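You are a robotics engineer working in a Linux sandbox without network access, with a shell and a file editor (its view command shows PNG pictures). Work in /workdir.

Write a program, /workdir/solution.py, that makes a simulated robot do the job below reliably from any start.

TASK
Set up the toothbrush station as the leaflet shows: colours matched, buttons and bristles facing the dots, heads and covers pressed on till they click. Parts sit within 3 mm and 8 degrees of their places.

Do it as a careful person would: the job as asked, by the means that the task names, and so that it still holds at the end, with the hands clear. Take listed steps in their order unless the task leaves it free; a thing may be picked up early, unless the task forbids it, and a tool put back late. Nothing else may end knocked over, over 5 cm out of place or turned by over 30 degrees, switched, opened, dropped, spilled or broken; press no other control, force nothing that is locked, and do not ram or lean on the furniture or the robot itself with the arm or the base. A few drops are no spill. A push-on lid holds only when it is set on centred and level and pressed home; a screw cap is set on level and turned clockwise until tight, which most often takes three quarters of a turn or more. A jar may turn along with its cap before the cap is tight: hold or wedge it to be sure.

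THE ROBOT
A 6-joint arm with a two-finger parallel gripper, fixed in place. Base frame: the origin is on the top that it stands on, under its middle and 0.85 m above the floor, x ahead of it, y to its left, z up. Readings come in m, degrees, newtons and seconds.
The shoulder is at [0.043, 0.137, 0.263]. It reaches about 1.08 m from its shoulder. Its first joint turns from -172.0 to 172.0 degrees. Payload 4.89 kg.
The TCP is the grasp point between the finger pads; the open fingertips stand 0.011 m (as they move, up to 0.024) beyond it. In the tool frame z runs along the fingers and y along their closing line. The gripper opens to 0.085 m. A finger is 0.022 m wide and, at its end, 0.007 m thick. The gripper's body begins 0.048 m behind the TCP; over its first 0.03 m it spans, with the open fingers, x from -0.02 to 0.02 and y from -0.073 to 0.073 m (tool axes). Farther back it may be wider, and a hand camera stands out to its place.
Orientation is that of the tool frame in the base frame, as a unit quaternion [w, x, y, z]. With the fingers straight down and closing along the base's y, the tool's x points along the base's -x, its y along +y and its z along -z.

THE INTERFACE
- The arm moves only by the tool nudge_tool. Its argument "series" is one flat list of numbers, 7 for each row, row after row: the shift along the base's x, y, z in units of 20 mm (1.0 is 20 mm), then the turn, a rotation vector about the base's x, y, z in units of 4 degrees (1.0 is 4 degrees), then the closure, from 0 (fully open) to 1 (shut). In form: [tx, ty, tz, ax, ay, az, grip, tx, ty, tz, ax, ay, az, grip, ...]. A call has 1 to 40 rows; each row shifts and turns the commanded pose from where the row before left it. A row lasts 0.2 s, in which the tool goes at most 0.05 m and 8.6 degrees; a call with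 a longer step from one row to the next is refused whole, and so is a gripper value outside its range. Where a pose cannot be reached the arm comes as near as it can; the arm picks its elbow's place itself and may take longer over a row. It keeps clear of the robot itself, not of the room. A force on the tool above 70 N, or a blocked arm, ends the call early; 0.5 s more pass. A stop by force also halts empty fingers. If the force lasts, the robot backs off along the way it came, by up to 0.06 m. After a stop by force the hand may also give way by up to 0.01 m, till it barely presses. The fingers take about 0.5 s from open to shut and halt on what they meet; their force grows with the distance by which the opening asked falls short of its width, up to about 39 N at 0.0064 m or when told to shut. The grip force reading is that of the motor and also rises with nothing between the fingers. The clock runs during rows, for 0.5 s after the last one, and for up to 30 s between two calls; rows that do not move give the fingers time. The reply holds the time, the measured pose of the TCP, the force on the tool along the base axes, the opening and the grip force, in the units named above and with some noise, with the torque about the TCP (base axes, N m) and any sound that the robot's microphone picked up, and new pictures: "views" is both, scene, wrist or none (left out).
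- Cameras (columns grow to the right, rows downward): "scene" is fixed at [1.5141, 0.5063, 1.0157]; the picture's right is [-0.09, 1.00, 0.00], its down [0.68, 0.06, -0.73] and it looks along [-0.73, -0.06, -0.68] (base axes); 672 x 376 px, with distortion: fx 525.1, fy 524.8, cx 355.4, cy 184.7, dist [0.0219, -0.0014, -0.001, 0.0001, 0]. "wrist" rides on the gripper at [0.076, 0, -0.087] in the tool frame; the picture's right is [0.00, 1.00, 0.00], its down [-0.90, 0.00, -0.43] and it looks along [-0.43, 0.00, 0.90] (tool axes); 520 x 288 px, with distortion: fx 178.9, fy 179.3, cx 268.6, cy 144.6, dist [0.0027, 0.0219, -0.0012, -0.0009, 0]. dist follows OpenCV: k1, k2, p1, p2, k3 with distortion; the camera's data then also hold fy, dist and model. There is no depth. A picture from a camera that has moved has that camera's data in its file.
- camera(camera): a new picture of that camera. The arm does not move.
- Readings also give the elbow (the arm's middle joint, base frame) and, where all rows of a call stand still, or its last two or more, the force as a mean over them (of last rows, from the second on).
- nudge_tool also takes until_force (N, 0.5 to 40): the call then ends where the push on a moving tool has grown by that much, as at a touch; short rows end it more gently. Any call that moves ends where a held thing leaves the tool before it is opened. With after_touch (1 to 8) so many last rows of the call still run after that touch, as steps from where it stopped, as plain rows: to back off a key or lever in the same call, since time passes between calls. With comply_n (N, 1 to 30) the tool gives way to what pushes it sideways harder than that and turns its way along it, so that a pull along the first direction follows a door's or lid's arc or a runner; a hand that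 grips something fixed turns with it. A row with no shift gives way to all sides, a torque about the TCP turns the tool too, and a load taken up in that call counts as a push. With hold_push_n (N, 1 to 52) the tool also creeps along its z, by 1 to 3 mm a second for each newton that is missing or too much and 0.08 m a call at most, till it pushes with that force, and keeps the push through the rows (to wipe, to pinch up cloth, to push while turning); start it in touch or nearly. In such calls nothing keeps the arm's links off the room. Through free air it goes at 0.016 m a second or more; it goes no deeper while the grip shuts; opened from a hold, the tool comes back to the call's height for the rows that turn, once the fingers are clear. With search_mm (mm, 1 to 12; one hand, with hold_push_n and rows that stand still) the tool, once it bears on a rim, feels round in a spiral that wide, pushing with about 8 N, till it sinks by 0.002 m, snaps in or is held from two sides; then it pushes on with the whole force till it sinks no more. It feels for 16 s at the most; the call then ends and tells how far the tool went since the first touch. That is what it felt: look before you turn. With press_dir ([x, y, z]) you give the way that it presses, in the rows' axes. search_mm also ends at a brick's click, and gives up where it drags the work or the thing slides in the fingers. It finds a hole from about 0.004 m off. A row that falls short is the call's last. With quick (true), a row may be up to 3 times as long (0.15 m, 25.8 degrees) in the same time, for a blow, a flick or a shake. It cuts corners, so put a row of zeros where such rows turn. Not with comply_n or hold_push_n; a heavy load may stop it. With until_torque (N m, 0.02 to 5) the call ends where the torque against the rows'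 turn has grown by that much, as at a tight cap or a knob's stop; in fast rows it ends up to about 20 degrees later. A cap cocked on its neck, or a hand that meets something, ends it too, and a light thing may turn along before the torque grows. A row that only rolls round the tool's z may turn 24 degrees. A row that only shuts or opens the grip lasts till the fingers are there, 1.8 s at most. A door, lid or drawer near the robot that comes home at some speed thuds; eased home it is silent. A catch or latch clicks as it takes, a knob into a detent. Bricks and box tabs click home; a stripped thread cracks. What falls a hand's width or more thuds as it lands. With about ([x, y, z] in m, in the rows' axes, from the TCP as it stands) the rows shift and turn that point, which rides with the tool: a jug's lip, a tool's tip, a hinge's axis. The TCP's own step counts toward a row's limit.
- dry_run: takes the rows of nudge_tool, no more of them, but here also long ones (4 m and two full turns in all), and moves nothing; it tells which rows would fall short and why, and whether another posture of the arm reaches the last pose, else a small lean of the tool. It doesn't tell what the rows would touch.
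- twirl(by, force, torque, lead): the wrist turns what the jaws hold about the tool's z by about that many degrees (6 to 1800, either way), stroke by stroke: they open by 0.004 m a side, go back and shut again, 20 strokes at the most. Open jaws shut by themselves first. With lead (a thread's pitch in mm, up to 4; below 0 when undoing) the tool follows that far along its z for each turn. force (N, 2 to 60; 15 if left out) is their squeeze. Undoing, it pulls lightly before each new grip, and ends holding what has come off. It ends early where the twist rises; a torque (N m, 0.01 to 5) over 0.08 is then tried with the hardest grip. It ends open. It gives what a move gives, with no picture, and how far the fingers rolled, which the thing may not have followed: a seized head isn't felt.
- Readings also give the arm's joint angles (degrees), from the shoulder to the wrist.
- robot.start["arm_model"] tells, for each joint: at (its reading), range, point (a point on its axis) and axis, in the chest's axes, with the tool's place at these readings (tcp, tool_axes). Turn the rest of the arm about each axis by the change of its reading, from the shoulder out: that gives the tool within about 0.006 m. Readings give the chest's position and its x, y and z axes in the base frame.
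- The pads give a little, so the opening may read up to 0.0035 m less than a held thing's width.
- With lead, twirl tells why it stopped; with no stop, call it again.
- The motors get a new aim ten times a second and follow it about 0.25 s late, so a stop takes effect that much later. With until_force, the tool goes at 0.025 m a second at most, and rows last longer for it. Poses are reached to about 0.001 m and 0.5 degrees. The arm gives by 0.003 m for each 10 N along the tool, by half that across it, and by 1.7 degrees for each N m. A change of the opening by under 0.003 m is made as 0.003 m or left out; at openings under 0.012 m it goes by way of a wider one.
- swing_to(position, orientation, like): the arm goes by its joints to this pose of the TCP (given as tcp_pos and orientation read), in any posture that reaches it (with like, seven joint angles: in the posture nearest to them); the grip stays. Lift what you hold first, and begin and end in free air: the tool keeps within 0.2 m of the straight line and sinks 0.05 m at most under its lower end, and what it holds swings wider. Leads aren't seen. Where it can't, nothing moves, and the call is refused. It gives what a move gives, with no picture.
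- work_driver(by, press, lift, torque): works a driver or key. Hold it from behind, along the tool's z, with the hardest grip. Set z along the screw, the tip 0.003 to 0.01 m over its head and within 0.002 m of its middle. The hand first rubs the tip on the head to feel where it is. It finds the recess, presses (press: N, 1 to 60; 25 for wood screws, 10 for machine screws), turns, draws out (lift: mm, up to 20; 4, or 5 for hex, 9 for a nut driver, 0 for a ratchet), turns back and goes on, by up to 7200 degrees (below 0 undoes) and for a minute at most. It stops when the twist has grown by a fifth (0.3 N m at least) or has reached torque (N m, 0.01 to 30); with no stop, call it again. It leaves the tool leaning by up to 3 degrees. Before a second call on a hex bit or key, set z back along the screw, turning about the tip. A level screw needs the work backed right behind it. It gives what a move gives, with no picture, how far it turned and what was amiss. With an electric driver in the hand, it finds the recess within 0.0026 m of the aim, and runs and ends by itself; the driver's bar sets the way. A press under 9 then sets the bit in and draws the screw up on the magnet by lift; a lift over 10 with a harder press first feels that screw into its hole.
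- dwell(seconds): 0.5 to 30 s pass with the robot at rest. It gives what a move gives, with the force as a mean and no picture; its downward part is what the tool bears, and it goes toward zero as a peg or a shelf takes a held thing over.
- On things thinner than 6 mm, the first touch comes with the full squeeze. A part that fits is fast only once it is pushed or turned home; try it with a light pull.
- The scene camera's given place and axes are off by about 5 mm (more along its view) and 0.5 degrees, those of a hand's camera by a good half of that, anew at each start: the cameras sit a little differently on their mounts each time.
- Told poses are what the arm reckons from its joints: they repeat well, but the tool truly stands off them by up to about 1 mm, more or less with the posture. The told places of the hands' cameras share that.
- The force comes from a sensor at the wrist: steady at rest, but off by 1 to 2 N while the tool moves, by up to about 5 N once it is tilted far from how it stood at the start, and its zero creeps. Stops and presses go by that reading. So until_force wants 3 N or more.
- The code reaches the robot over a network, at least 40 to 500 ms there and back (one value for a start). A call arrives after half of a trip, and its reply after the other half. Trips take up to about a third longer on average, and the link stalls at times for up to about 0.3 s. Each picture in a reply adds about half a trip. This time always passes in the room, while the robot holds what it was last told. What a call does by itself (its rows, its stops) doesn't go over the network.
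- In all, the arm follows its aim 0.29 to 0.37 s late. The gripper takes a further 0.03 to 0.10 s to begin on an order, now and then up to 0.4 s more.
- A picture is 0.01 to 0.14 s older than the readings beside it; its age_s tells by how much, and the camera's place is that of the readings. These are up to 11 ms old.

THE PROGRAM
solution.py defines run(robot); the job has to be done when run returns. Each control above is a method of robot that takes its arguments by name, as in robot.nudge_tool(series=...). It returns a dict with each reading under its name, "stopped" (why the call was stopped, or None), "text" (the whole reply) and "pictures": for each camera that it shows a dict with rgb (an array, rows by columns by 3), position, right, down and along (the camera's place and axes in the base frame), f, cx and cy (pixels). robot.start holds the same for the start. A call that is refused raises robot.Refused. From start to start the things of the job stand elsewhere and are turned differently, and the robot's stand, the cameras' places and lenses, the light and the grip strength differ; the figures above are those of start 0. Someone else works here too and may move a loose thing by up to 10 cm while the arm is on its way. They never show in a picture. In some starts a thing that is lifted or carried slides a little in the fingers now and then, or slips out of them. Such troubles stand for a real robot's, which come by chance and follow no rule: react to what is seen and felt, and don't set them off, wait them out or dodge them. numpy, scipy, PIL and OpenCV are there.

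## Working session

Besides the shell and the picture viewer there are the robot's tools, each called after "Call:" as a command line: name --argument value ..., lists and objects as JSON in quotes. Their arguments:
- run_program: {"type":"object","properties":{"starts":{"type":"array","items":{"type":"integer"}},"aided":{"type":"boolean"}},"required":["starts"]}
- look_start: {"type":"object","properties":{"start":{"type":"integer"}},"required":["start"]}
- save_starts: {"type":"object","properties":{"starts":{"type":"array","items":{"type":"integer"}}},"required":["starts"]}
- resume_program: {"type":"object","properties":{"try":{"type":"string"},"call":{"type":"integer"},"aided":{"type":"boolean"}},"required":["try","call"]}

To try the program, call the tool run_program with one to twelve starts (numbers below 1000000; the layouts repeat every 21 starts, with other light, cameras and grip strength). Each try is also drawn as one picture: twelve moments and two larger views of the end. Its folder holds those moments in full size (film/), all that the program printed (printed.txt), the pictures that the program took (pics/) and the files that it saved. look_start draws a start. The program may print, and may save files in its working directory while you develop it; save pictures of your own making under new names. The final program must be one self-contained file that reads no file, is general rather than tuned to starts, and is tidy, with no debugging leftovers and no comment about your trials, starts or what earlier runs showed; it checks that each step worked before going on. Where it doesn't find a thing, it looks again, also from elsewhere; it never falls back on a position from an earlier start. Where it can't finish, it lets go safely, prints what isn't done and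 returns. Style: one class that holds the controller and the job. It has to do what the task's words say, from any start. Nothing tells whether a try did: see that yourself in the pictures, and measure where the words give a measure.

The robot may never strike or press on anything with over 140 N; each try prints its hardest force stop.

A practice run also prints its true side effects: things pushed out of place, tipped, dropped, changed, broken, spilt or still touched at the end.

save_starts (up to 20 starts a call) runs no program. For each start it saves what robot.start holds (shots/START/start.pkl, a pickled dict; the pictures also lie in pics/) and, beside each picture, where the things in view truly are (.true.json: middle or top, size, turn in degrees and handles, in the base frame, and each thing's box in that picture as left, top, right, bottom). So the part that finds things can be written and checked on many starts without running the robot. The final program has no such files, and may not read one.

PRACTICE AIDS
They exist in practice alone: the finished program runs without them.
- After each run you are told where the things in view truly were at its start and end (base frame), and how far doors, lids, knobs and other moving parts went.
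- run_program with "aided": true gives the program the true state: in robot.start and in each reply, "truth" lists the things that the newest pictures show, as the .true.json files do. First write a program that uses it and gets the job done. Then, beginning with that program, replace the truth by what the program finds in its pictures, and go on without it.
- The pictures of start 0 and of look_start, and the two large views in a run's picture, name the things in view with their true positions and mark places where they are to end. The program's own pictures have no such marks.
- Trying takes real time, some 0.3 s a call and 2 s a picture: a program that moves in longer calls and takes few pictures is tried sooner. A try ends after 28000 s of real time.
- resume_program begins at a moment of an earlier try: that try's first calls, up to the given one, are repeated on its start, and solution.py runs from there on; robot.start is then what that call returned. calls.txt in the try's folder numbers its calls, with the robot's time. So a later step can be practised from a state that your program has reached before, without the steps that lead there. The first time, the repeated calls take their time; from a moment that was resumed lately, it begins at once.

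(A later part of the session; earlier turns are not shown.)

View /workdir/tmp/s0.png

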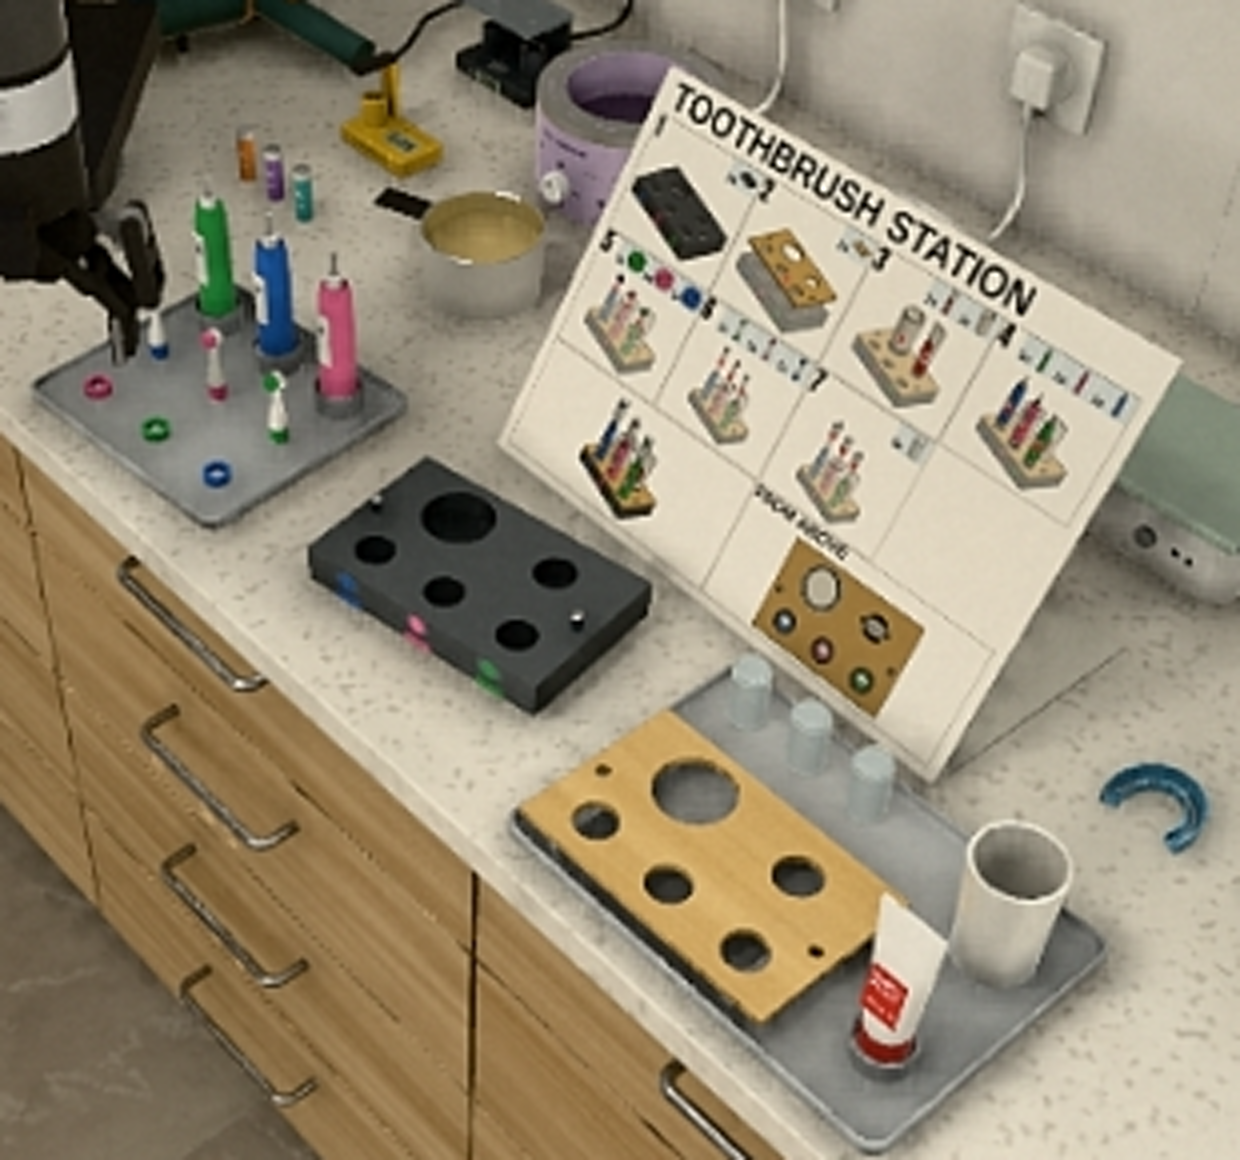

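View /workdir/tmp/sheet0.png

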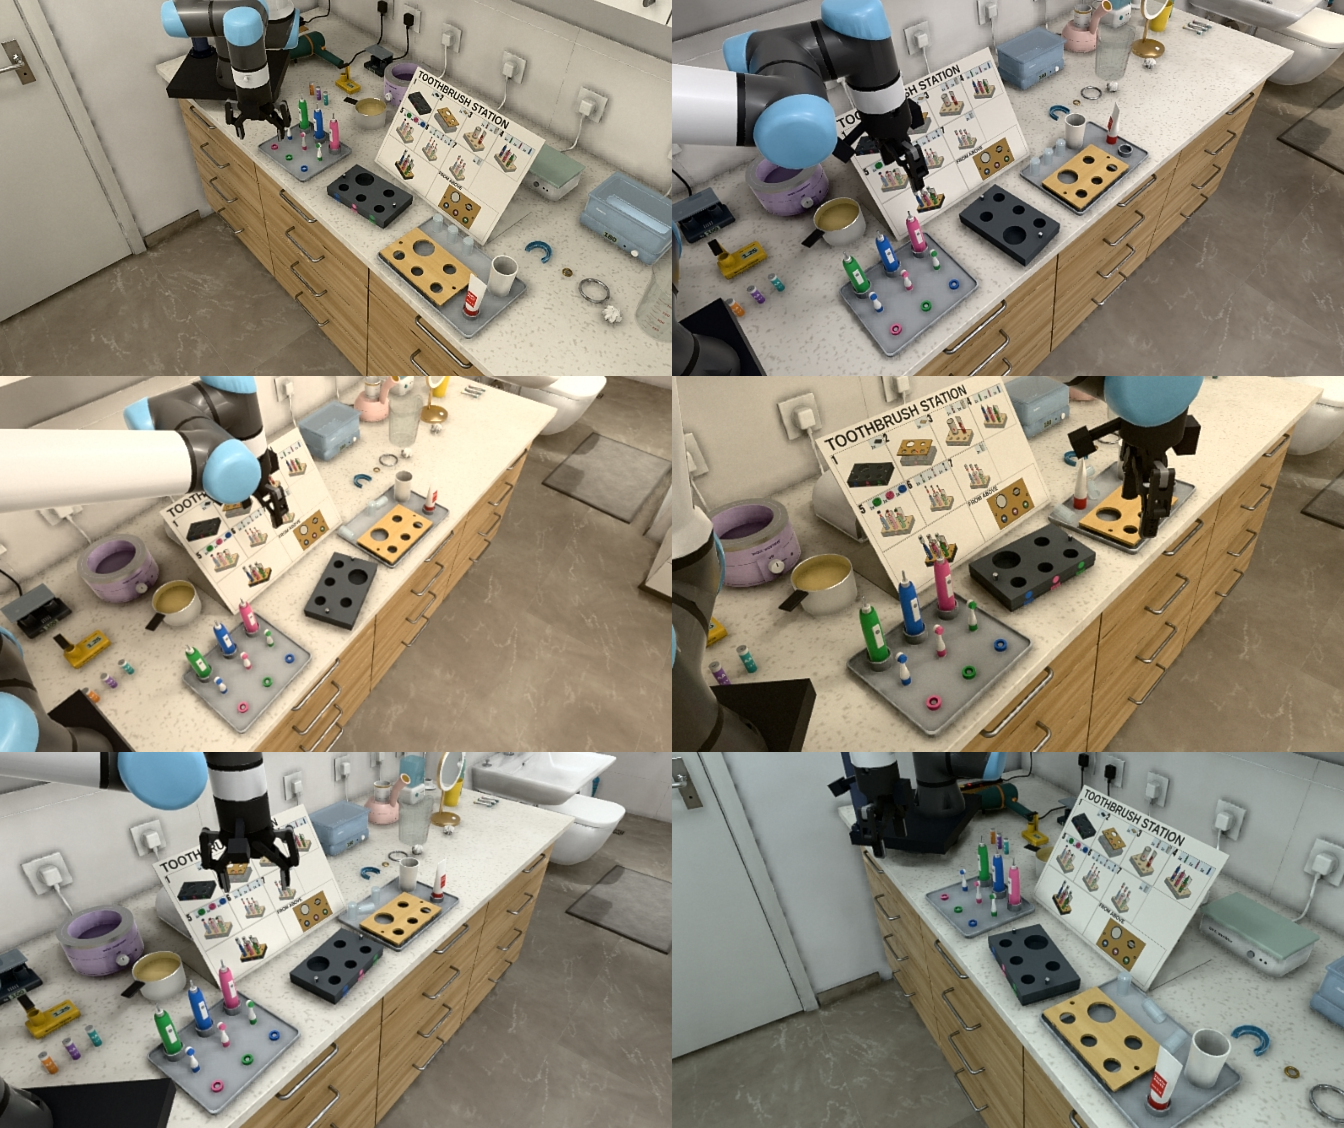

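```bash
cd /workdir; cat > tmp/tab.py <<'E'
import pickle,json,numpy as np,os
for s in range(21):
    if not os.path.exists(f'shots/{s}'): continue
    d=pickle.load(open(f'shots/{s}/start.pkl','rb'))
    t=json.load(open(f'shots/{s}/pics/000_scene.true.json'))['things']
    w=json.load(open(f'shots/{s}/pics/000_wrist.true.json'))['things']
    print('==',s,'tcp',d['tcp_pos'],'cam',d['pictures']['scene']['position'],d['pictures']['scene']['f'],d['pictures']['wrist']['f'],len(t))
    short=lambda o:f"{o['centre']} y{o['yaw']:.0f} t{o['tilt']}"
    for key in ('dock','plate','handle','ring','brush head','cup','tube','cover'):
        print('   ',key,' | '.join(short(o) for o in t if key in o['name']))
E
python3 tmp/tab.py
```

```text
== 0 tcp [0.5538, 0.197, 0.255] cam [1.5141 0.5063 1.0157] 525.1 178.9 16
    dock [0.495, 0.452, 0.024] y54 t0
    plate [0.721, 0.605, 0.021] y45 t0
    handle [0.255, 0.282, 0.076] y49 t0 | [0.301, 0.335, 0.076] y49 t0 | [0.209, 0.229, 0.076] y49 t0
    ring [0.391, 0.256, 0.01] y49 t0 | [0.299, 0.15, 0.01] y49 t0 | [0.345, 0.203, 0.01] y49 t0
    brush head [0.254, 0.189, 0.038] y49 t0 | [0.3, 0.242, 0.038] y49 t0 | [0.346, 0.295, 0.038] y49 t0
    cup [0.766, 0.768, 0.049] y45 t0
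    tube [0.839, 0.699, 0.068] y45 t0
    cover [0.592, 0.631, 0.03] y45 t0 | [0.627, 0.667, 0.03] y45 t0 | [0.663, 0.702, 0.03] y45 t0
== 1 tcp [0.4922, 0.0015, 0.2775] cam [ 0.2736 -0.5406  0.8093] 436.5 178.9 16
    dock [0.68, -0.054, 0.024] y97 t0
    plate [0.926, -0.075, 0.021] y2 t0
    handle [0.421, 0.03, 0.076] y0 t0 | [0.491, 0.03, 0.076] y0 t0 | [0.351, 0.029, 0.076] y0 t0
    ring [0.492, -0.09, 0.01] y0 t0 | [0.352, -0.091, 0.01] y0 t0 | [0.422, -0.09, 0.01] y0 t0
    brush head [0.352, -0.031, 0.038] y0 t0 | [0.422, -0.03, 0.038] y0 t0 | [0.492, -0.03, 0.038] y0 t0
    cup [1.004, 0.038, 0.049] y-174 t0
    tube [1.087, -0.029, 0.068] y-127 t0
    cover [0.848, 0.032, 0.03] y2 t0 | [0.898, 0.034, 0.03] y2 t0 | [0.948, 0.036, 0.03] y2 t0
== 2 tcp [0.587, 0.0466, 0.293] cam [ 0.2404 -0.4766  0.8483] 399.6 178.9 16
    dock [0.691, -0.073, 0.024] y-161 t0
    plate [0.942, -0.064, 0.021] y-2 t0
    handle [0.398, 0.019, 0.076] y1 t0 | [0.468, 0.02, 0.076] y1 t0 | [0.328, 0.018, 0.076] y1 t0
    ring [0.47, -0.1, 0.01] y1 t0 | [0.33, -0.102, 0.01] y1 t0 | [0.4, -0.101, 0.01] y1 t0
    brush head [0.329, -0.042, 0.038] y1 t0 | [0.399, -0.041, 0.038] y1 t0 | [0.469, -0.04, 0.038] y1 t0
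    cup [1.092, 0.015, 0.049] y-2 t0
    tube [1.092, -0.085, 0.068] y-2 t0
    cover [0.855, 0.043, 0.019] y-91 t90 | [1.017, 0.047, 0.019] y171 t90 | [0.973, 0.045, 0.03] y-2 t0
== 3 tcp [0.5851, 0.2422, 0.2542] cam [ 0.3947 -0.3269  0.6359] 525.1 178.9 16
    dock [0.464, 0.427, 0.024] y34 t0
    plate [0.682, 0.579, 0.021] y48 t0
    handle [0.26, 0.279, 0.076] y45 t0 | [0.31, 0.328, 0.076] y45 t0 | [0.21, 0.23, 0.076] y45 t0
    ring [0.394, 0.243, 0.01] y45 t0 | [0.295, 0.144, 0.01] y45 t0 | [0.345, 0.194, 0.01] y45 t0
    brush head [0.253, 0.187, 0.038] y45 t0 | [0.302, 0.236, 0.038] y45 t0 | [0.352, 0.286, 0.038] y45 t0
    cup [0.718, 0.744, 0.049] y48 t0
    tube [0.585, 0.628, 0.068] y83 t0
    cover [0.547, 0.587, 0.019] y-56 t90 | [0.62, 0.675, 0.019] y96 t90 | [0.621, 0.757, 0.013] y40 t90
== 4 tcp [0.3514, -0.3563, 0.326] cam [-0.2721 -0.4648  0.704 ] 437.7 178.9 16
    dock [0.489, -0.492, 0.024] y-38 t0
    plate [0.659, -0.668, 0.021] y-45 t0
    handle [0.323, -0.219, 0.076] y-41 t0 | [0.375, -0.265, 0.076] y-41 t0 | [0.27, -0.173, 0.076] y-41 t0
    ring [0.296, -0.355, 0.01] y-41 t0 | [0.191, -0.263, 0.01] y-41 t0 | [0.243, -0.309, 0.01] y-41 t0
    brush head [0.23, -0.218, 0.038] y-41 t0 | [0.283, -0.264, 0.038] y-41 t0 | [0.335, -0.311, 0.038] y-41 t0
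    cup [0.822, -0.713, 0.049] y-45 t0
    tube [0.753, -0.785, 0.068] y-45 t0
    cover [0.685, -0.539, 0.03] y-45 t0 | [0.707, -0.576, 0.019] y103 t90 | [0.755, -0.609, 0.03] y-45 t0
== 5 tcp [0.1743, -0.5206, 0.2567] cam [ 0.6149 -1.2967  0.6785] 480.1 178.9 16
    dock [0.457, -0.538, 0.024] y-55 t0
    plate [0.623, -0.703, 0.021] y-45 t0
    handle [0.317, -0.285, 0.076] y-42 t0 | [0.37, -0.331, 0.076] y-42 t0 | [0.265, -0.238, 0.076] y-42 t0
    ring [0.29, -0.421, 0.01] y-42 t0 | [0.185, -0.328, 0.01] y-42 t0 | [0.238, -0.375, 0.01] y-42 t0
    brush head [0.225, -0.283, 0.038] y-42 t0 | [0.277, -0.33, 0.038] y-42 t0 | [0.33, -0.376, 0.038] y-42 t0
    cup [0.786, -0.748, 0.049] y-45 t0
    tube [0.718, -0.821, 0.068] y-45 t0
    cover [0.649, -0.574, 0.03] y-45 t0 | [0.744, -0.694, 0.019] y-122 t90 | [0.708, -0.624, 0.019] y126 t90
== 6 tcp [0.3512, -0.2611, 0.335] cam [ 1.3412 -0.5586  0.7152] 524.5 178.9 16
    dock [0.665, -0.05, 0.024] y-134 t0
    plate [0.925, -0.064, 0.021] y0 t0
    handle [0.406, 0.028, 0.076] y0 t0 | [0.476, 0.028, 0.076] y0 t0 | [0.336, 0.027, 0.076] y0 t0
    ring [0.476, -0.092, 0.01] y0 t0 | [0.336, -0.093, 0.01] y0 t0 | [0.406, -0.092, 0.01] y0 t0
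    brush head [0.336, -0.033, 0.038] y0 t0 | [0.406, -0.033, 0.038] y0 t0 | [0.476, -0.032, 0.038] y0 t0
    cup [1.071, 0.021, 0.049] y0 t0
    tube [1.075, -0.079, 0.068] y0 t0
    cover [0.851, 0.045, 0.03] y0 t0 | [1.107, 0.095, 0.013] y177 t90 | [0.948, 0.103, 0.013] y91 t90
== 7 tcp [0.2152, -0.6099, 0.3406] cam [ 0.7306 -1.1436  0.7501] 418.0 178.9 16
    dock [0.444, -0.438, 0.024] y133 t0
    plate [0.634, -0.647, 0.021] y-45 t0
    handle [0.319, -0.218, 0.076] y-42 t0 | [0.37, -0.265, 0.076] y-42 t0 | [0.267, -0.171, 0.076] y-42 t0
    ring [0.289, -0.354, 0.01] y-42 t0 | [0.186, -0.26, 0.01] y-42 t0 | [0.238, -0.307, 0.01] y-42 t0
    brush head [0.226, -0.216, 0.038] y-42 t0 | [0.278, -0.263, 0.038] y-42 t0 | [0.33, -0.31, 0.038] y-42 t0
    cup [0.797, -0.691, 0.049] y-45 t0
    tube [0.728, -0.764, 0.068] y-45 t0
    cover [0.659, -0.518, 0.03] y-45 t0 | [0.751, -0.634, 0.019] y-127 t90 | [0.73, -0.588, 0.03] y-45 t0
== 8 tcp [0.5912, -0.1496, 0.3222] cam [ 1.2688 -0.4421  0.8256] 479.2 178.9 16
    dock [0.707, -0.05, 0.024] y-89 t0
    plate [0.946, -0.069, 0.021] y1 t0
    handle [0.401, 0.014, 0.076] y-4 t0 | [0.471, 0.009, 0.076] y-4 t0 | [0.331, 0.019, 0.076] y-4 t0
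    ring [0.462, -0.111, 0.01] y-4 t0 | [0.323, -0.101, 0.01] y-4 t0 | [0.392, -0.106, 0.01] y-4 t0
    brush head [0.327, -0.041, 0.038] y-4 t0 | [0.397, -0.046, 0.038] y-4 t0 | [0.467, -0.051, 0.038] y-4 t0
    cup [1.104, 0.006, 0.049] y176 t0
    tube [1.096, -0.083, 0.068] y1 t0
    cover [0.871, 0.04, 0.03] y1 t0 | [1.034, 0.094, 0.013] y-179 t90 | [0.971, 0.041, 0.03] y1 t0
== 9 tcp [0.4574, -0.205, 0.3334] cam [ 1.3195 -0.5247  0.7299] 479.7 178.9 16
    dock [0.679, -0.046, 0.024] y-11 t0
    plate [0.957, -0.07, 0.021] y0 t0
    handle [0.421, 0.028, 0.076] y-2 t0 | [0.491, 0.026, 0.076] y-2 t0 | [0.351, 0.03, 0.076] y-2 t0
    ring [0.488, -0.094, 0.01] y-2 t0 | [0.348, -0.09, 0.01] y-2 t0 | [0.418, -0.092, 0.01] y-2 t0
    brush head [0.349, -0.03, 0.038] y-2 t0 | [0.419, -0.032, 0.038] y-2 t0 | [0.489, -0.034, 0.038] y-2 t0
    cup [1.108, 0.039, 0.049] y-84 t0
    tube [1.107, -0.028, 0.068] y-169 t0
    cover [0.884, 0.04, 0.03] y0 t0 | [0.934, 0.04, 0.03] y0 t0 | [0.984, 0.04, 0.03] y0 t0
== 10 tcp [0.5249, 0.3268, 0.3589] cam [ 0.2214 -0.451   0.8769] 414.0 178.9 16
    dock [0.66, -0.046, 0.024] y136 t0
    plate [0.915, -0.068, 0.021] y-4 t0
    handle [0.402, 0.023, 0.076] y-6 t0 | [0.472, 0.015, 0.076] y-6 t0 | [0.333, 0.031, 0.076] y-6 t0
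    ring [0.459, -0.104, 0.01] y-6 t0 | [0.32, -0.088, 0.01] y-6 t0 | [0.389, -0.096, 0.01] y-6 t0
    brush head [0.326, -0.029, 0.038] y-6 t0 | [0.396, -0.037, 0.038] y-6 t0 | [0.465, -0.045, 0.038] y-6 t0
    cup [1.068, 0.004, 0.049] y-4 t0
    tube [1.063, -0.096, 0.068] y-4 t0
    cover [0.85, 0.046, 0.03] y-4 t0 | [0.922, 0.038, 0.019] y173 t90 | [0.975, 0.042, 0.019] y161 t90
== 11 tcp [0.4916, -0.1251, 0.3326] cam [ 0.2242 -0.5798  0.7804] 438.1 178.9 16
    dock [0.681, -0.022, 0.024] y20 t0
    plate [0.958, -0.069, 0.021] y4 t0
    handle [0.407, 0.016, 0.076] y-3 t0 | [0.477, 0.012, 0.076] y-3 t0 | [0.337, 0.02, 0.076] y-3 t0
    ring [0.47, -0.108, 0.01] y-3 t0 | [0.33, -0.1, 0.01] y-3 t0 | [0.4, -0.104, 0.01] y-3 t0
    brush head [0.334, -0.04, 0.038] y-3 t0 | [0.404, -0.044, 0.038] y-3 t0 | [0.473, -0.048, 0.038] y-3 t0
    cup [1.113, 0.049, 0.049] y-5 t0
    tube [1.108, -0.076, 0.068] y4 t0
    cover [1.02, 0.029, 0.019] y-169 t90 | [0.888, 0.036, 0.018] y16 t90 | [0.944, 0.041, 0.018] y-88 t90
== 12 tcp [0.6095, -0.1674, 0.2602] cam [ 1.5615 -0.4618  1.0625] 525.1 178.9 16
    dock [0.685, 0.003, 0.024] y-109 t0
    plate [0.939, -0.027, 0.021] y-1 t0
    handle [0.408, 0.081, 0.076] y2 t0 | [0.478, 0.083, 0.076] y2 t0 | [0.338, 0.078, 0.076] y2 t0
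    ring [0.482, -0.036, 0.01] y2 t0 | [0.343, -0.042, 0.01] y2 t0 | [0.413, -0.039, 0.01] y2 t0
    brush head [0.34, 0.018, 0.038] y2 t0 | [0.41, 0.02, 0.038] y2 t0 | [0.48, 0.023, 0.038] y2 t0
    cup [1.087, 0.054, 0.049] y-1 t0
    tube [1.089, -0.046, 0.068] y-1 t0
    cover [0.868, 0.083, 0.03] y-1 t0 | [1.102, 0.157, 0.013] y94 t90 | [0.968, 0.082, 0.03] y-1 t0
== 13 tcp [0.6135, 0.0883, 0.3445] cam [ 1.0833 -0.5147  0.9173] 371.6 178.9 16
    dock [0.675, -0.019, 0.024] y14 t0
    plate [0.928, -0.08, 0.021] y1 t0
    handle [0.399, 0.016, 0.076] y-3 t0 | [0.469, 0.012, 0.076] y-3 t0 | [0.329, 0.021, 0.076] y-3 t0
    ring [0.461, -0.108, 0.01] y-3 t0 | [0.322, -0.099, 0.01] y-3 t0 | [0.392, -0.103, 0.01] y-3 t0
    brush head [0.325, -0.04, 0.038] y-3 t0 | [0.395, -0.044, 0.038] y-3 t0 | [0.465, -0.048, 0.038] y-3 t0
    cup [1.074, 0.006, 0.049] y1 t0
    tube [1.083, -0.128, 0.068] y112 t0
    cover [0.855, 0.031, 0.019] y-86 t90 | [1.013, 0.016, 0.019] y-66 t90 | [0.913, 0.034, 0.019] y56 t90
== 14 tcp [0.5727, -0.0408, 0.2609] cam [ 1.2127 -0.4748  0.8343] 410.9 178.9 16
    dock [0.733, -0.057, 0.024] y-103 t0
    plate [0.938, -0.057, 0.021] y0 t0
    handle [0.408, 0.022, 0.076] y6 t0 | [0.477, 0.029, 0.076] y6 t0 | [0.338, 0.014, 0.076] y6 t0
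    ring [0.491, -0.09, 0.01] y6 t0 | [0.352, -0.106, 0.01] y6 t0 | [0.421, -0.098, 0.01] y6 t0
    brush head [0.345, -0.046, 0.038] y6 t0 | [0.415, -0.038, 0.038] y6 t0 | [0.484, -0.031, 0.038] y6 t0
    cup [1.085, 0.027, 0.049] y0 t0
    tube [1.088, -0.073, 0.068] y0 t0
    cover [0.995, 0.215, 0.013] y-43 t90 | [0.915, 0.053, 0.03] y0 t0 | [0.965, 0.053, 0.03] y0 t0
== 15 tcp [0.5605, -0.166, 0.351] cam [ 1.2507 -0.5836  0.7164] 508.8 178.9 16
    dock [0.685, -0.081, 0.024] y-175 t0
    plate [0.928, -0.075, 0.021] y-1 t0
    handle [0.42, 0.017, 0.076] y4 t0 | [0.49, 0.022, 0.076] y4 t0 | [0.35, 0.012, 0.076] y4 t0
    ring [0.499, -0.098, 0.01] y4 t0 | [0.359, -0.108, 0.01] y4 t0 | [0.429, -0.103, 0.01] y4 t0
    brush head [0.355, -0.049, 0.038] y4 t0 | [0.425, -0.043, 0.038] y4 t0 | [0.494, -0.038, 0.038] y4 t0
    cup [1.076, 0.006, 0.049] y-1 t0
    tube [1.094, -0.065, 0.068] y129 t0
    cover [0.856, 0.035, 0.03] y-1 t0 | [0.907, 0.019, 0.019] y-87 t90 | [0.956, 0.034, 0.03] y-1 t0
== 16 tcp [0.5685, -0.0613, 0.3191] cam [ 0.3218 -0.5485  0.8521] 443.5 178.9 16
    dock [0.639, -0.053, 0.024] y105 t0
    plate [0.955, -0.063, 0.021] y1 t0
    handle [0.418, 0.02, 0.076] y2 t0 | [0.488, 0.023, 0.076] y2 t0 | [0.348, 0.018, 0.076] y2 t0
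    ring [0.492, -0.097, 0.01] y2 t0 | [0.352, -0.102, 0.01] y2 t0 | [0.422, -0.099, 0.01] y2 t0
    brush head [0.35, -0.042, 0.038] y2 t0 | [0.42, -0.04, 0.038] y2 t0 | [0.49, -0.037, 0.038] y2 t0
    cup [1.116, 0.022, 0.049] y-58 t0
    tube [1.106, -0.076, 0.068] y1 t0
    cover [0.88, 0.045, 0.03] y1 t0 | [0.93, 0.046, 0.03] y1 t0 | [0.98, 0.047, 0.03] y1 t0
== 17 tcp [0.4137, 0.1773, 0.3004] cam [1.229  0.4566 0.7793] 455.0 178.9 16
    dock [0.476, 0.407, 0.024] y49 t0
    plate [0.692, 0.591, 0.021] y47 t0
    handle [0.264, 0.282, 0.076] y42 t0 | [0.315, 0.329, 0.076] y42 t0 | [0.212, 0.235, 0.076] y42 t0
    ring [0.397, 0.241, 0.01] y42 t0 | [0.293, 0.146, 0.01] y42 t0 | [0.345, 0.194, 0.01] y42 t0
    brush head [0.253, 0.19, 0.038] y42 t0 | [0.305, 0.238, 0.038] y42 t0 | [0.356, 0.285, 0.038] y42 t0
    cup [0.73, 0.756, 0.049] y47 t0
    tube [0.805, 0.691, 0.068] y47 t0
    cover [0.562, 0.612, 0.03] y47 t0 | [0.67, 0.712, 0.019] y63 t90 | [0.629, 0.685, 0.03] y47 t0
== 18 tcp [0.5646, -0.0739, 0.3251] cam [ 0.2542 -0.4833  0.8431] 405.0 178.9 16
    dock [0.687, -0.041, 0.024] y-156 t0
    plate [0.948, -0.068, 0.021] y2 t0
    handle [0.422, 0.018, 0.076] y-1 t0 | [0.492, 0.016, 0.076] y-1 t0 | [0.352, 0.019, 0.076] y-1 t0
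    ring [0.49, -0.104, 0.01] y-1 t0 | [0.35, -0.101, 0.01] y-1 t0 | [0.42, -0.102, 0.01] y-1 t0
    brush head [0.351, -0.042, 0.038] y-1 t0 | [0.421, -0.043, 0.038] y-1 t0 | [0.491, -0.044, 0.038] y-1 t0
    cup [1.107, 0.011, 0.049] y-30 t0
    tube [1.099, -0.078, 0.068] y2 t0
    cover [0.871, 0.039, 0.03] y2 t0 | [0.921, 0.041, 0.03] y2 t0 | [0.986, 0.048, 0.019] y-107 t90
== 19 tcp [0.5306, -0.2735, 0.3507] cam [ 1.3539 -0.4808  1.2015] 525.1 178.9 16
    dock [0.664, -0.05, 0.024] y-63 t0
    plate [0.956, -0.077, 0.021] y1 t0
    handle [0.402, 0.017, 0.076] y-2 t0 | [0.472, 0.014, 0.076] y-2 t0 | [0.332, 0.019, 0.076] y-2 t0
    ring [0.468, -0.105, 0.01] y-2 t0 | [0.328, -0.101, 0.01] y-2 t0 | [0.398, -0.103, 0.01] y-2 t0
    brush head [0.33, -0.041, 0.038] y-2 t0 | [0.4, -0.044, 0.038] y-2 t0 | [0.47, -0.046, 0.038] y-2 t0
    cup [1.101, 0.011, 0.049] y1 t0
    tube [1.087, -0.062, 0.068] y98 t0
    cover [0.881, 0.031, 0.03] y1 t0 | [0.931, 0.032, 0.03] y1 t0 | [0.981, 0.033, 0.03] y1 t0
```

Call:
save_starts --starts '[20,21,22,23,24,25,26,27]'

```text
shots/20: start.pkl, pics/000_scene.true.json, pics/000_wrist.true.json
shots/21: start.pkl, pics/000_scene.true.json, pics/000_wrist.true.json
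shots/22: start.pkl, pics/000_scene.true.json, pics/000_wrist.true.json
shots/23: start.pkl, pics/000_scene.true.json, pics/000_wrist.true.json
shots/24: start.pkl, pics/000_scene.true.json, pics/000_wrist.true.json
shots/25: start.pkl, pics/000_scene.true.json, pics/000_wrist.true.json
shots/26: start.pkl, pics/000_scene.true.json, pics/000_wrist.true.json
shots/27: start.pkl, pics/000_scene.true.json, pics/000_wrist.true.json
```

View /workdir/tmp/sheet1.png

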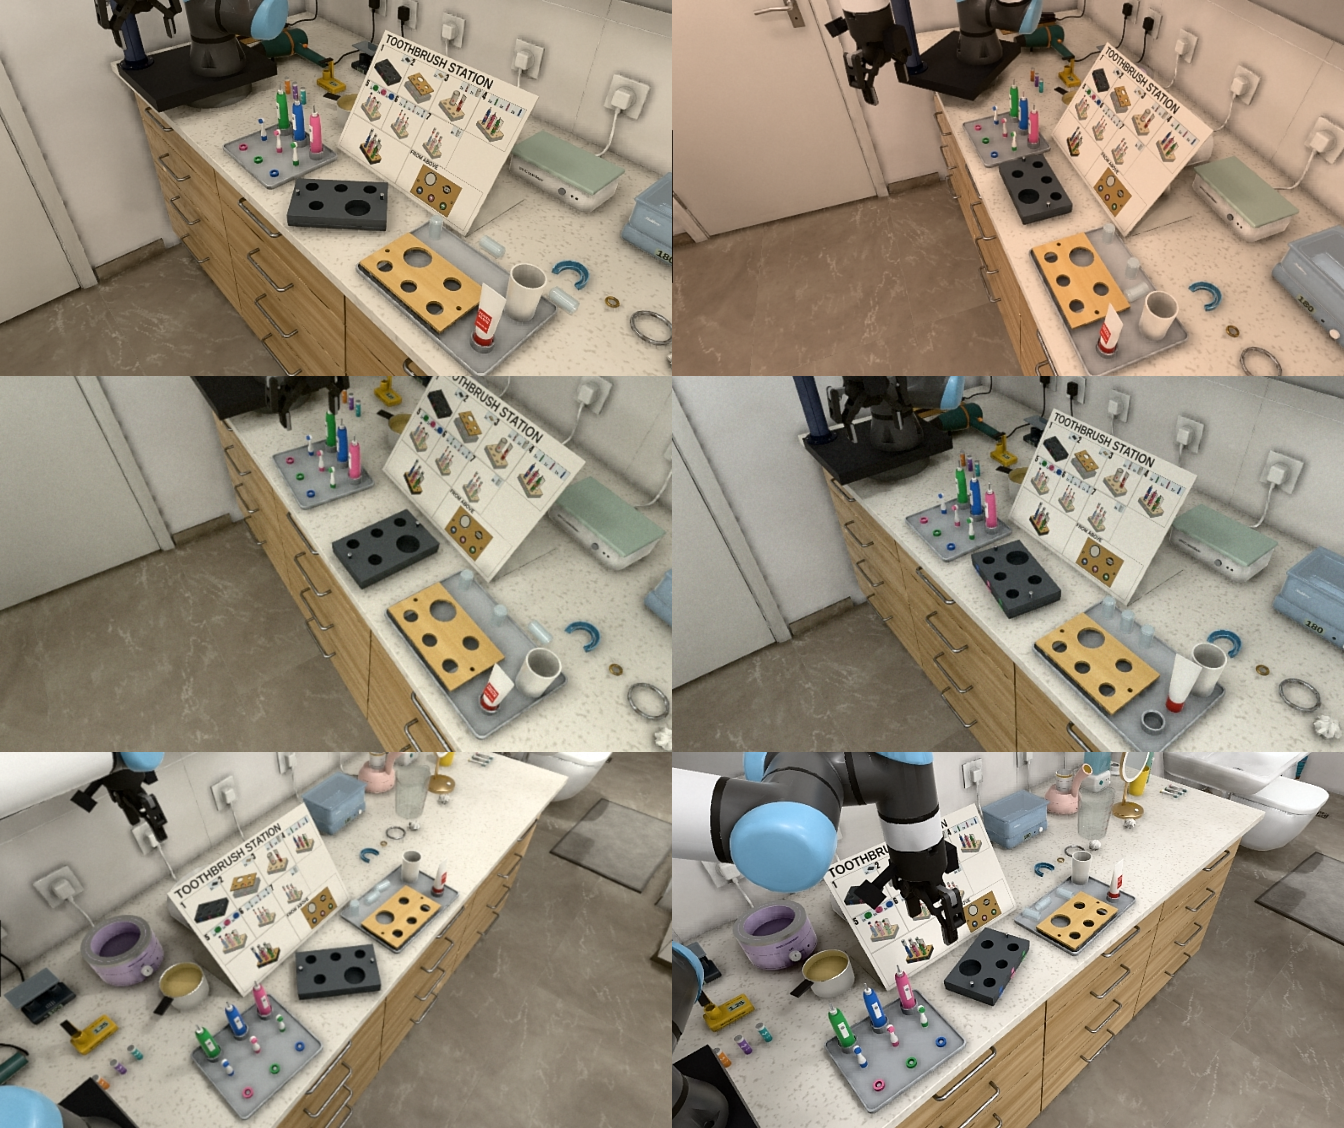

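View /workdir/tmp/sheet2.png

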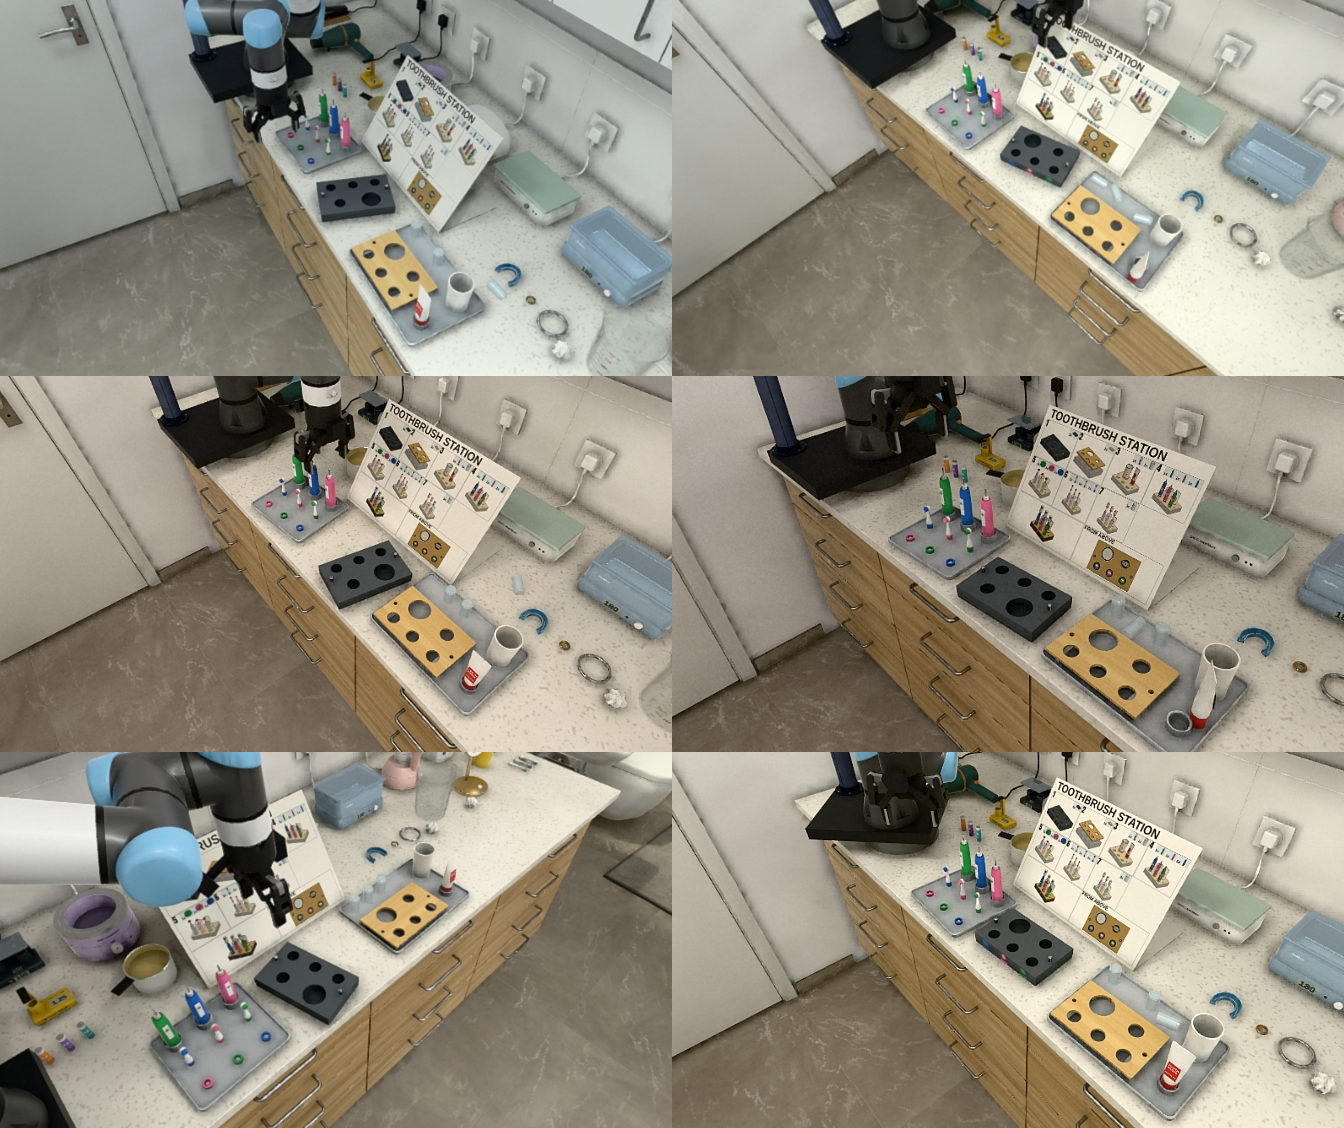

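```bash
cd /workdir; python3 - <<'E'
import json
for s in (20,21,22,23,24,1,2,3):
    t=json.load(open(f'shots/{s}/pics/000_scene.true.json'))['things']
    short=lambda o:f"{o['centre']} y{o['yaw']:.0f} t{o['tilt']}"
    print(s,' | '.join(short(o) for key in ('dock','cup','tube','cover') for o in t if key in o['name']))
E
python3 -c "import numpy,scipy,cv2,PIL;print(numpy.__version__,scipy.__version__,cv2.__version__,PIL.__version__)"; which gcc g++; python3 -c "import matplotlib" ; python3 -c "import numba"; python3 -c "import torch"
mkdir -p dev; cat > dev/base.py <<'E'
import numpy as np, pickle, os, sys
from scipy.spatial.transform import Rotation as Rot
def q2R(q): return Rot.from_quat([q[1],q[2],q[3],q[0]]).as_matrix()
def Rz(d): return Rot.from_euler('z',d,degrees=True).as_matrix()
def Ry(d): return Rot.from_euler('y',d,degrees=True).as_matrix()
def Rx(d): return Rot.from_euler('x',d,degrees=True).as_matrix()
DOWN=np.diag([-1.,1,-1])
class B:
    def __init__(s,robot):
        s.r=robot; s.last=robot.start; s.grip=0.0; s.n=0
    @property
    def p(s): return np.array(s.last['tcp_pos'])
    @property
    def R(s): return q2R(s.last['orientation'])
    def go(s,p,R=None,grip=None,step=0.04,deg=8,hold=1,**kw):
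        if grip is not None: s.grip=grip
        R=s.R if R is None else R
        d=np.array(p)-s.p; w=Rot.from_matrix(R@s.R.T).as_rotvec(degrees=True)
        n=int(max(1,np.ceil(np.linalg.norm(d)/step),np.ceil(np.linalg.norm(w)/deg)))
        rows=[list(d/n/0.02)+list(w/n/4)+[s.grip]]*n+[[0]*6+[s.grip]]*hold
        while rows:
            s.last=s.r.nudge_tool(series=[float(v) for r in rows[:40] for v in r],**kw); rows=rows[40:]
            if s.last['stopped']: print('STOP',s.last['stopped']);break
        return s.last
    def pic(s,name,cam='wrist'):
        r=s.r.camera(camera=cam)
        pickle.dump(r,open(f'{name}.pkl','wb'))
        return r
    def camto(s,eye,along,right=None,**kw):
        along=np.array(along,float); along/=np.linalg.norm(along)
        if right is None: right=np.cross(along,[0,0,1.])
        right=np.array(right,float); right-=along*(right@along); right/=np.linalg.norm(right)
        C=np.c_[right,np.cross(along,right),along]
        Ct=np.array([[0,1,0],[-0.903,0,-0.4298],[-0.4298,0,0.903]]).T
        R=C@Ct.T
        return s.go(np.array(eye)-R@[0.076,0,-0.087],R,**kw)
E
cat > solution.py <<'E'
import sys,os,time
sys.path.insert(0,'/workdir/dev')
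from base import *
def run(robot):
    print(os.getcwd(),os.listdir('.'),[a for a in dir(robot) if a[0]!='_'])
    b=B(robot)
    r=b.go([0.68,-0.12,0.30],DOWN); print(r['text']); print(r.keys())
    r=b.pic('a'); print(r.keys()); print(r['text'])
    print(robot.dry_run(series=[22,0,-10,0,0,0,0]))
    b.go([0.66,-0.10,0.25],Rz(90)@DOWN); b.pic('b')
    b.camto([0.66,-0.10,0.33],[0,1,-0.7]); b.pic('c'); b.pic('cs','scene')
    b.go([0.42,-0.04,0.25],Rz(90)@DOWN); b.pic('d')
    b.go([0.42,-0.04,0.25],DOWN); b.pic('e')
    b.go([0.9,-0.04,0.22],DOWN); b.pic('f'); print(b.last['text'])
E
```

```text
20 [0.64, -0.035, 0.024] y77 t0 | [1.085, 0.017, 0.049] y2 t0 | [1.091, -0.083, 0.068] y2 t0 | [0.865, 0.036, 0.03] y2 t0 | [0.915, 0.037, 0.03] y2 t0 | [0.965, 0.039, 0.03] y2 t0
21 [0.495, 0.452, 0.024] y54 t0 | [0.766, 0.768, 0.049] y45 t0 | [0.839, 0.699, 0.068] y45 t0 | [0.592, 0.631, 0.03] y45 t0 | [0.627, 0.667, 0.03] y45 t0 | [0.663, 0.702, 0.03] y45 t0
22 [0.68, -0.054, 0.024] y97 t0 | [1.004, 0.038, 0.049] y-174 t0 | [1.087, -0.029, 0.068] y-127 t0 | [0.848, 0.032, 0.03] y2 t0 | [0.898, 0.034, 0.03] y2 t0 | [0.948, 0.036, 0.03] y2 t0
23 [0.691, -0.073, 0.024] y-161 t0 | [1.092, 0.016, 0.049] y-2 t0 | [1.092, -0.084, 0.068] y-2 t0 | [0.855, 0.043, 0.019] y-91 t90 | [1.017, 0.047, 0.019] y171 t90 | [0.973, 0.045, 0.03] y-2 t0
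24 [0.464, 0.427, 0.024] y34 t0 | [0.717, 0.744, 0.049] y48 t0 | [0.585, 0.628, 0.068] y83 t0 | [0.546, 0.587, 0.019] y-56 t90 | [0.62, 0.676, 0.019] y96 t90 | [0.621, 0.757, 0.013] y40 t90
1 [0.68, -0.054, 0.024] y97 t0 | [1.004, 0.038, 0.049] y-174 t0 | [1.087, -0.029, 0.068] y-127 t0 | [0.848, 0.032, 0.03] y2 t0 | [0.898, 0.034, 0.03] y2 t0 | [0.948, 0.036, 0.03] y2 t0
2 [0.691, -0.073, 0.024] y-161 t0 | [1.092, 0.015, 0.049] y-2 t0 | [1.092, -0.085, 0.068] y-2 t0 | [0.855, 0.043, 0.019] y-91 t90 | [1.017, 0.047, 0.019] y171 t90 | [0.973, 0.045, 0.03] y-2 t0
3 [0.464, 0.427, 0.024] y34 t0 | [0.718, 0.744, 0.049] y48 t0 | [0.585, 0.628, 0.068] y83 t0 | [0.547, 0.587, 0.019] y-56 t90 | [0.62, 0.675, 0.019] y96 t90 | [0.621, 0.757, 0.013] y40 t90
2.3.5 1.16.1 4.12.0 12.3.0which: no gcc in (/usr/local/sbin:/usr/local/bin:/usr/sbin:/usr/bin:/sbin:/bin)
which: no g++ in (/usr/local/sbin:/usr/local/bin:/usr/sbin:/usr/bin:/sbin:/bin)
Traceback (most recent call last):
  File "<string>", line 1, in <module>
    import matplotlib
ModuleNotFoundError: No module named 'matplotlib'
Traceback (most recent call last):
  File "<string>", line 1, in <module>
    import numba
ModuleNotFoundError: No module named 'numba'
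Traceback (most recent call last):
  File "<string>", line 1, in <module>
    import torch
ModuleNotFoundError: No module named 'torch'
```

Call:
run_program --starts '[2]' --aided true

```text
start 2: the program ran to its end; ended at 24 s after 14 calls; force stops 0; side effects: none; picture: runs/004_start2/film.png
truly, at the start (base frame, m): toothbrush dock middle [0.691, -0.073, 0.024], turned -161.0 degrees; bamboo deck plate middle [0.942, -0.064, 0.021], turned -2.0 degrees; blue toothbrush handle middle [0.398, 0.019, 0.076], turned 1.0 degrees; blue name ring middle [0.47, -0.1, 0.01], turned 1.0 degrees; pink toothbrush handle middle [0.468, 0.02, 0.076], turned 1.0 degrees; pink name ring middle [0.33, -0.102, 0.01], turned 1.0 degrees; green toothbrush handle middle [0.328, 0.018, 0.076], turned 1.0 degrees; green name ring middle [0.4, -0.101, 0.01], turned 1.0 degrees; white rinsing cup middle [1.092, 0.015, 0.049], turned -2.0 degrees; toothpaste tube with the red cap middle [1.092, -0.085, 0.068], turned -2.0 degrees; blue brush head middle [0.329, -0.042, 0.038], turned 1.0 degrees; clear head cover middle [0.855, 0.043, 0.019], turned -91.0 degrees; pink brush head middle [0.399, -0.041, 0.038], turned 1.0 degrees; clear head cover middle [1.017, 0.047, 0.019], turned 171.0 degrees; green brush head middle [0.469, -0.04, 0.038], turned 1.0 degrees; clear head cover middle [0.973, 0.045, 0.03], turned -2.0 degrees
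truly, at the end (base frame, m): toothbrush dock middle [0.691, -0.073, 0.024], turned -161.0 degrees; bamboo deck plate middle [0.942, -0.064, 0.021], turned -2.0 degrees; blue toothbrush handle middle [0.398, 0.019, 0.076], turned 1.0 degrees; blue name ring middle [0.47, -0.1, 0.01], turned 1.0 degrees; pink toothbrush handle middle [0.468, 0.02, 0.076], turned 1.0 degrees; pink name ring middle [0.33, -0.102, 0.01], turned 1.0 degrees; green toothbrush handle middle [0.328, 0.018, 0.076], turned 1.0 degrees; green name ring middle [0.4, -0.101, 0.01], turned 1.0 degrees; white rinsing cup middle [1.092, 0.015, 0.049], turned -2.0 degrees; toothpaste tube with the red cap middle [1.092, -0.085, 0.068], turned -2.0 degrees; blue brush head middle [0.329, -0.042, 0.038], turned 1.0 degrees; clear head cover middle [0.855, 0.043, 0.019], turned -91.0 degrees; pink brush head middle [0.399, -0.041, 0.038], turned 1.0 degrees; clear head cover middle [1.017, 0.047, 0.019], turned 171.0 degrees; green brush head middle [0.469, -0.04, 0.038], turned 1.0 degrees; clear head cover middle [0.973, 0.045, 0.03], turned -2.0 degrees
, 'centre': [0.398, 0.019, 0.076], 'size': [0.027, 0.027, 0.139], 'yaw': 1.0, 'tilt': 0, 'foot_top_z': [0.006, 0.145]}, {'name': 'blue name ring', 'centre': [0.47, -0.1, 0.01], 'size': [0.02, 0.019, 0.008], 'yaw': 1.0, 'tilt': 0, 'foot_top_z': [0.006, 0.014]}, {'name': 'pink toothbrush handle', 'centre': [0.468, 0.02, 0.076], 'size': [0.027, 0.027, 0.139], 'yaw': 1.0, 'tilt': 0, 'foot_top_z': [0.006, 0.145]}, {'name': 'pink name ring', 'centre': [0.33, -0.102, 0.01], 'size': [0.02, 0.019, 0.008], 'yaw': 1.0, 'tilt': 0, 'foot_top_z': [0.006, 0.014]}, {'name': 'green toothbrush handle', 'centre': [0.328, 0.018, 0.076], 'size': [0.027, 0.027, 0.139], 'yaw':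 1.0, 'tilt': 0, 'foot_top_z': [0.006, 0.145]}, {'name': 'green name ring', 'centre': [0.4, -0.101, 0.01], 'size': [0.02, 0.019, 0.008], 'yaw': 1.0, 'tilt': 0, 'foot_top_z': [0.006, 0.014]}, {'name': 'white rinsing cup', 'centre': [1.092, 0.015, 0.049], 'size': [0.057, 0.057, 0.085], 'yaw': -2.0, 'tilt': 0, 'foot_top_z': [0.006, 0.091]}, {'name': 'toothpaste tube with the red cap', 'centre': [1.092, -0.085, 0.068], 'size': [0.043, 0.029, 0.124], 'yaw': -2.0, 'tilt': 0, 'foot_top_z': [0.006, 0.13]}, {'name': 'blue brush head', 'centre': [0.329, -0.042, 0.038], 'size': [0.014, 0.014, 0.064], 'yaw': 1.0, 'tilt': 0, 'foot_top_z': [0.006, 0.07]}, {'name': 'clear head cover', 'centre': [0.855, 0.043, 0.019], 'size': [0.026, 0.026, 0.047], 'yaw': -91.0, 'tilt': 90, 'foot_top_z': [0.006, 0.032]}, {'name': 'pink brush head', 'centre': [0.399, -0.041, 0.038], 'size': [0.014, 0.014, 0.064], 'yaw': 1.0, 'tilt': 0, 'foot_top_z': [0.006, 0.07]}, {'name': 'clear head cover', 'centre': [1.017, 0.047, 0.019], 'size': [0.026, 0.026, 0.047], 'yaw': 171.0, 'tilt': 90, 'foot_top_z': [0.006, 0.032]}, {'name': 'green brush head', 'centre': [0.469, -0.04, 0.038], 'size': [0.014, 0.014, 0.064], 'yaw': 1.0, 'tilt': 0, 'foot_top_z': [0.006, 0.07]}, {'name': 'clear head cover', 'centre': [0.973, 0.045, 0.03], 'size': [0.026, 0.026, 0.047], 'yaw': -2.0, 'tilt': 0, 'foot_top_z': [0.006, 0.053]}], 'pictures': {}}
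time_s: 23.6
tcp_pos: [0.9005, -0.039, 0.2194]
orientation: [-0.003, 0.001, 1.0, 0.003]
ft_force: [0.0, -0.4, 0.8]
ft_torque: [0.06, 0.0, 0.0]
finger_gap: 0.0853
finger_force: 0.0
joint angles: [-11.9, 53.9, 0.0, 43.7, 97.2, 89.7, -11.8]
elbow: [0.3971, -0.064, 0.514]
joints allow a turn about the tool's z of: [180.0, -160.0]
chest position: [-0.0001, -0.0, 0.2631]
chest axes: [[1.0, 0.0, 0.0], [0.0, 1.0, 0.0], [0.0, 0.0, 1.0]]
```

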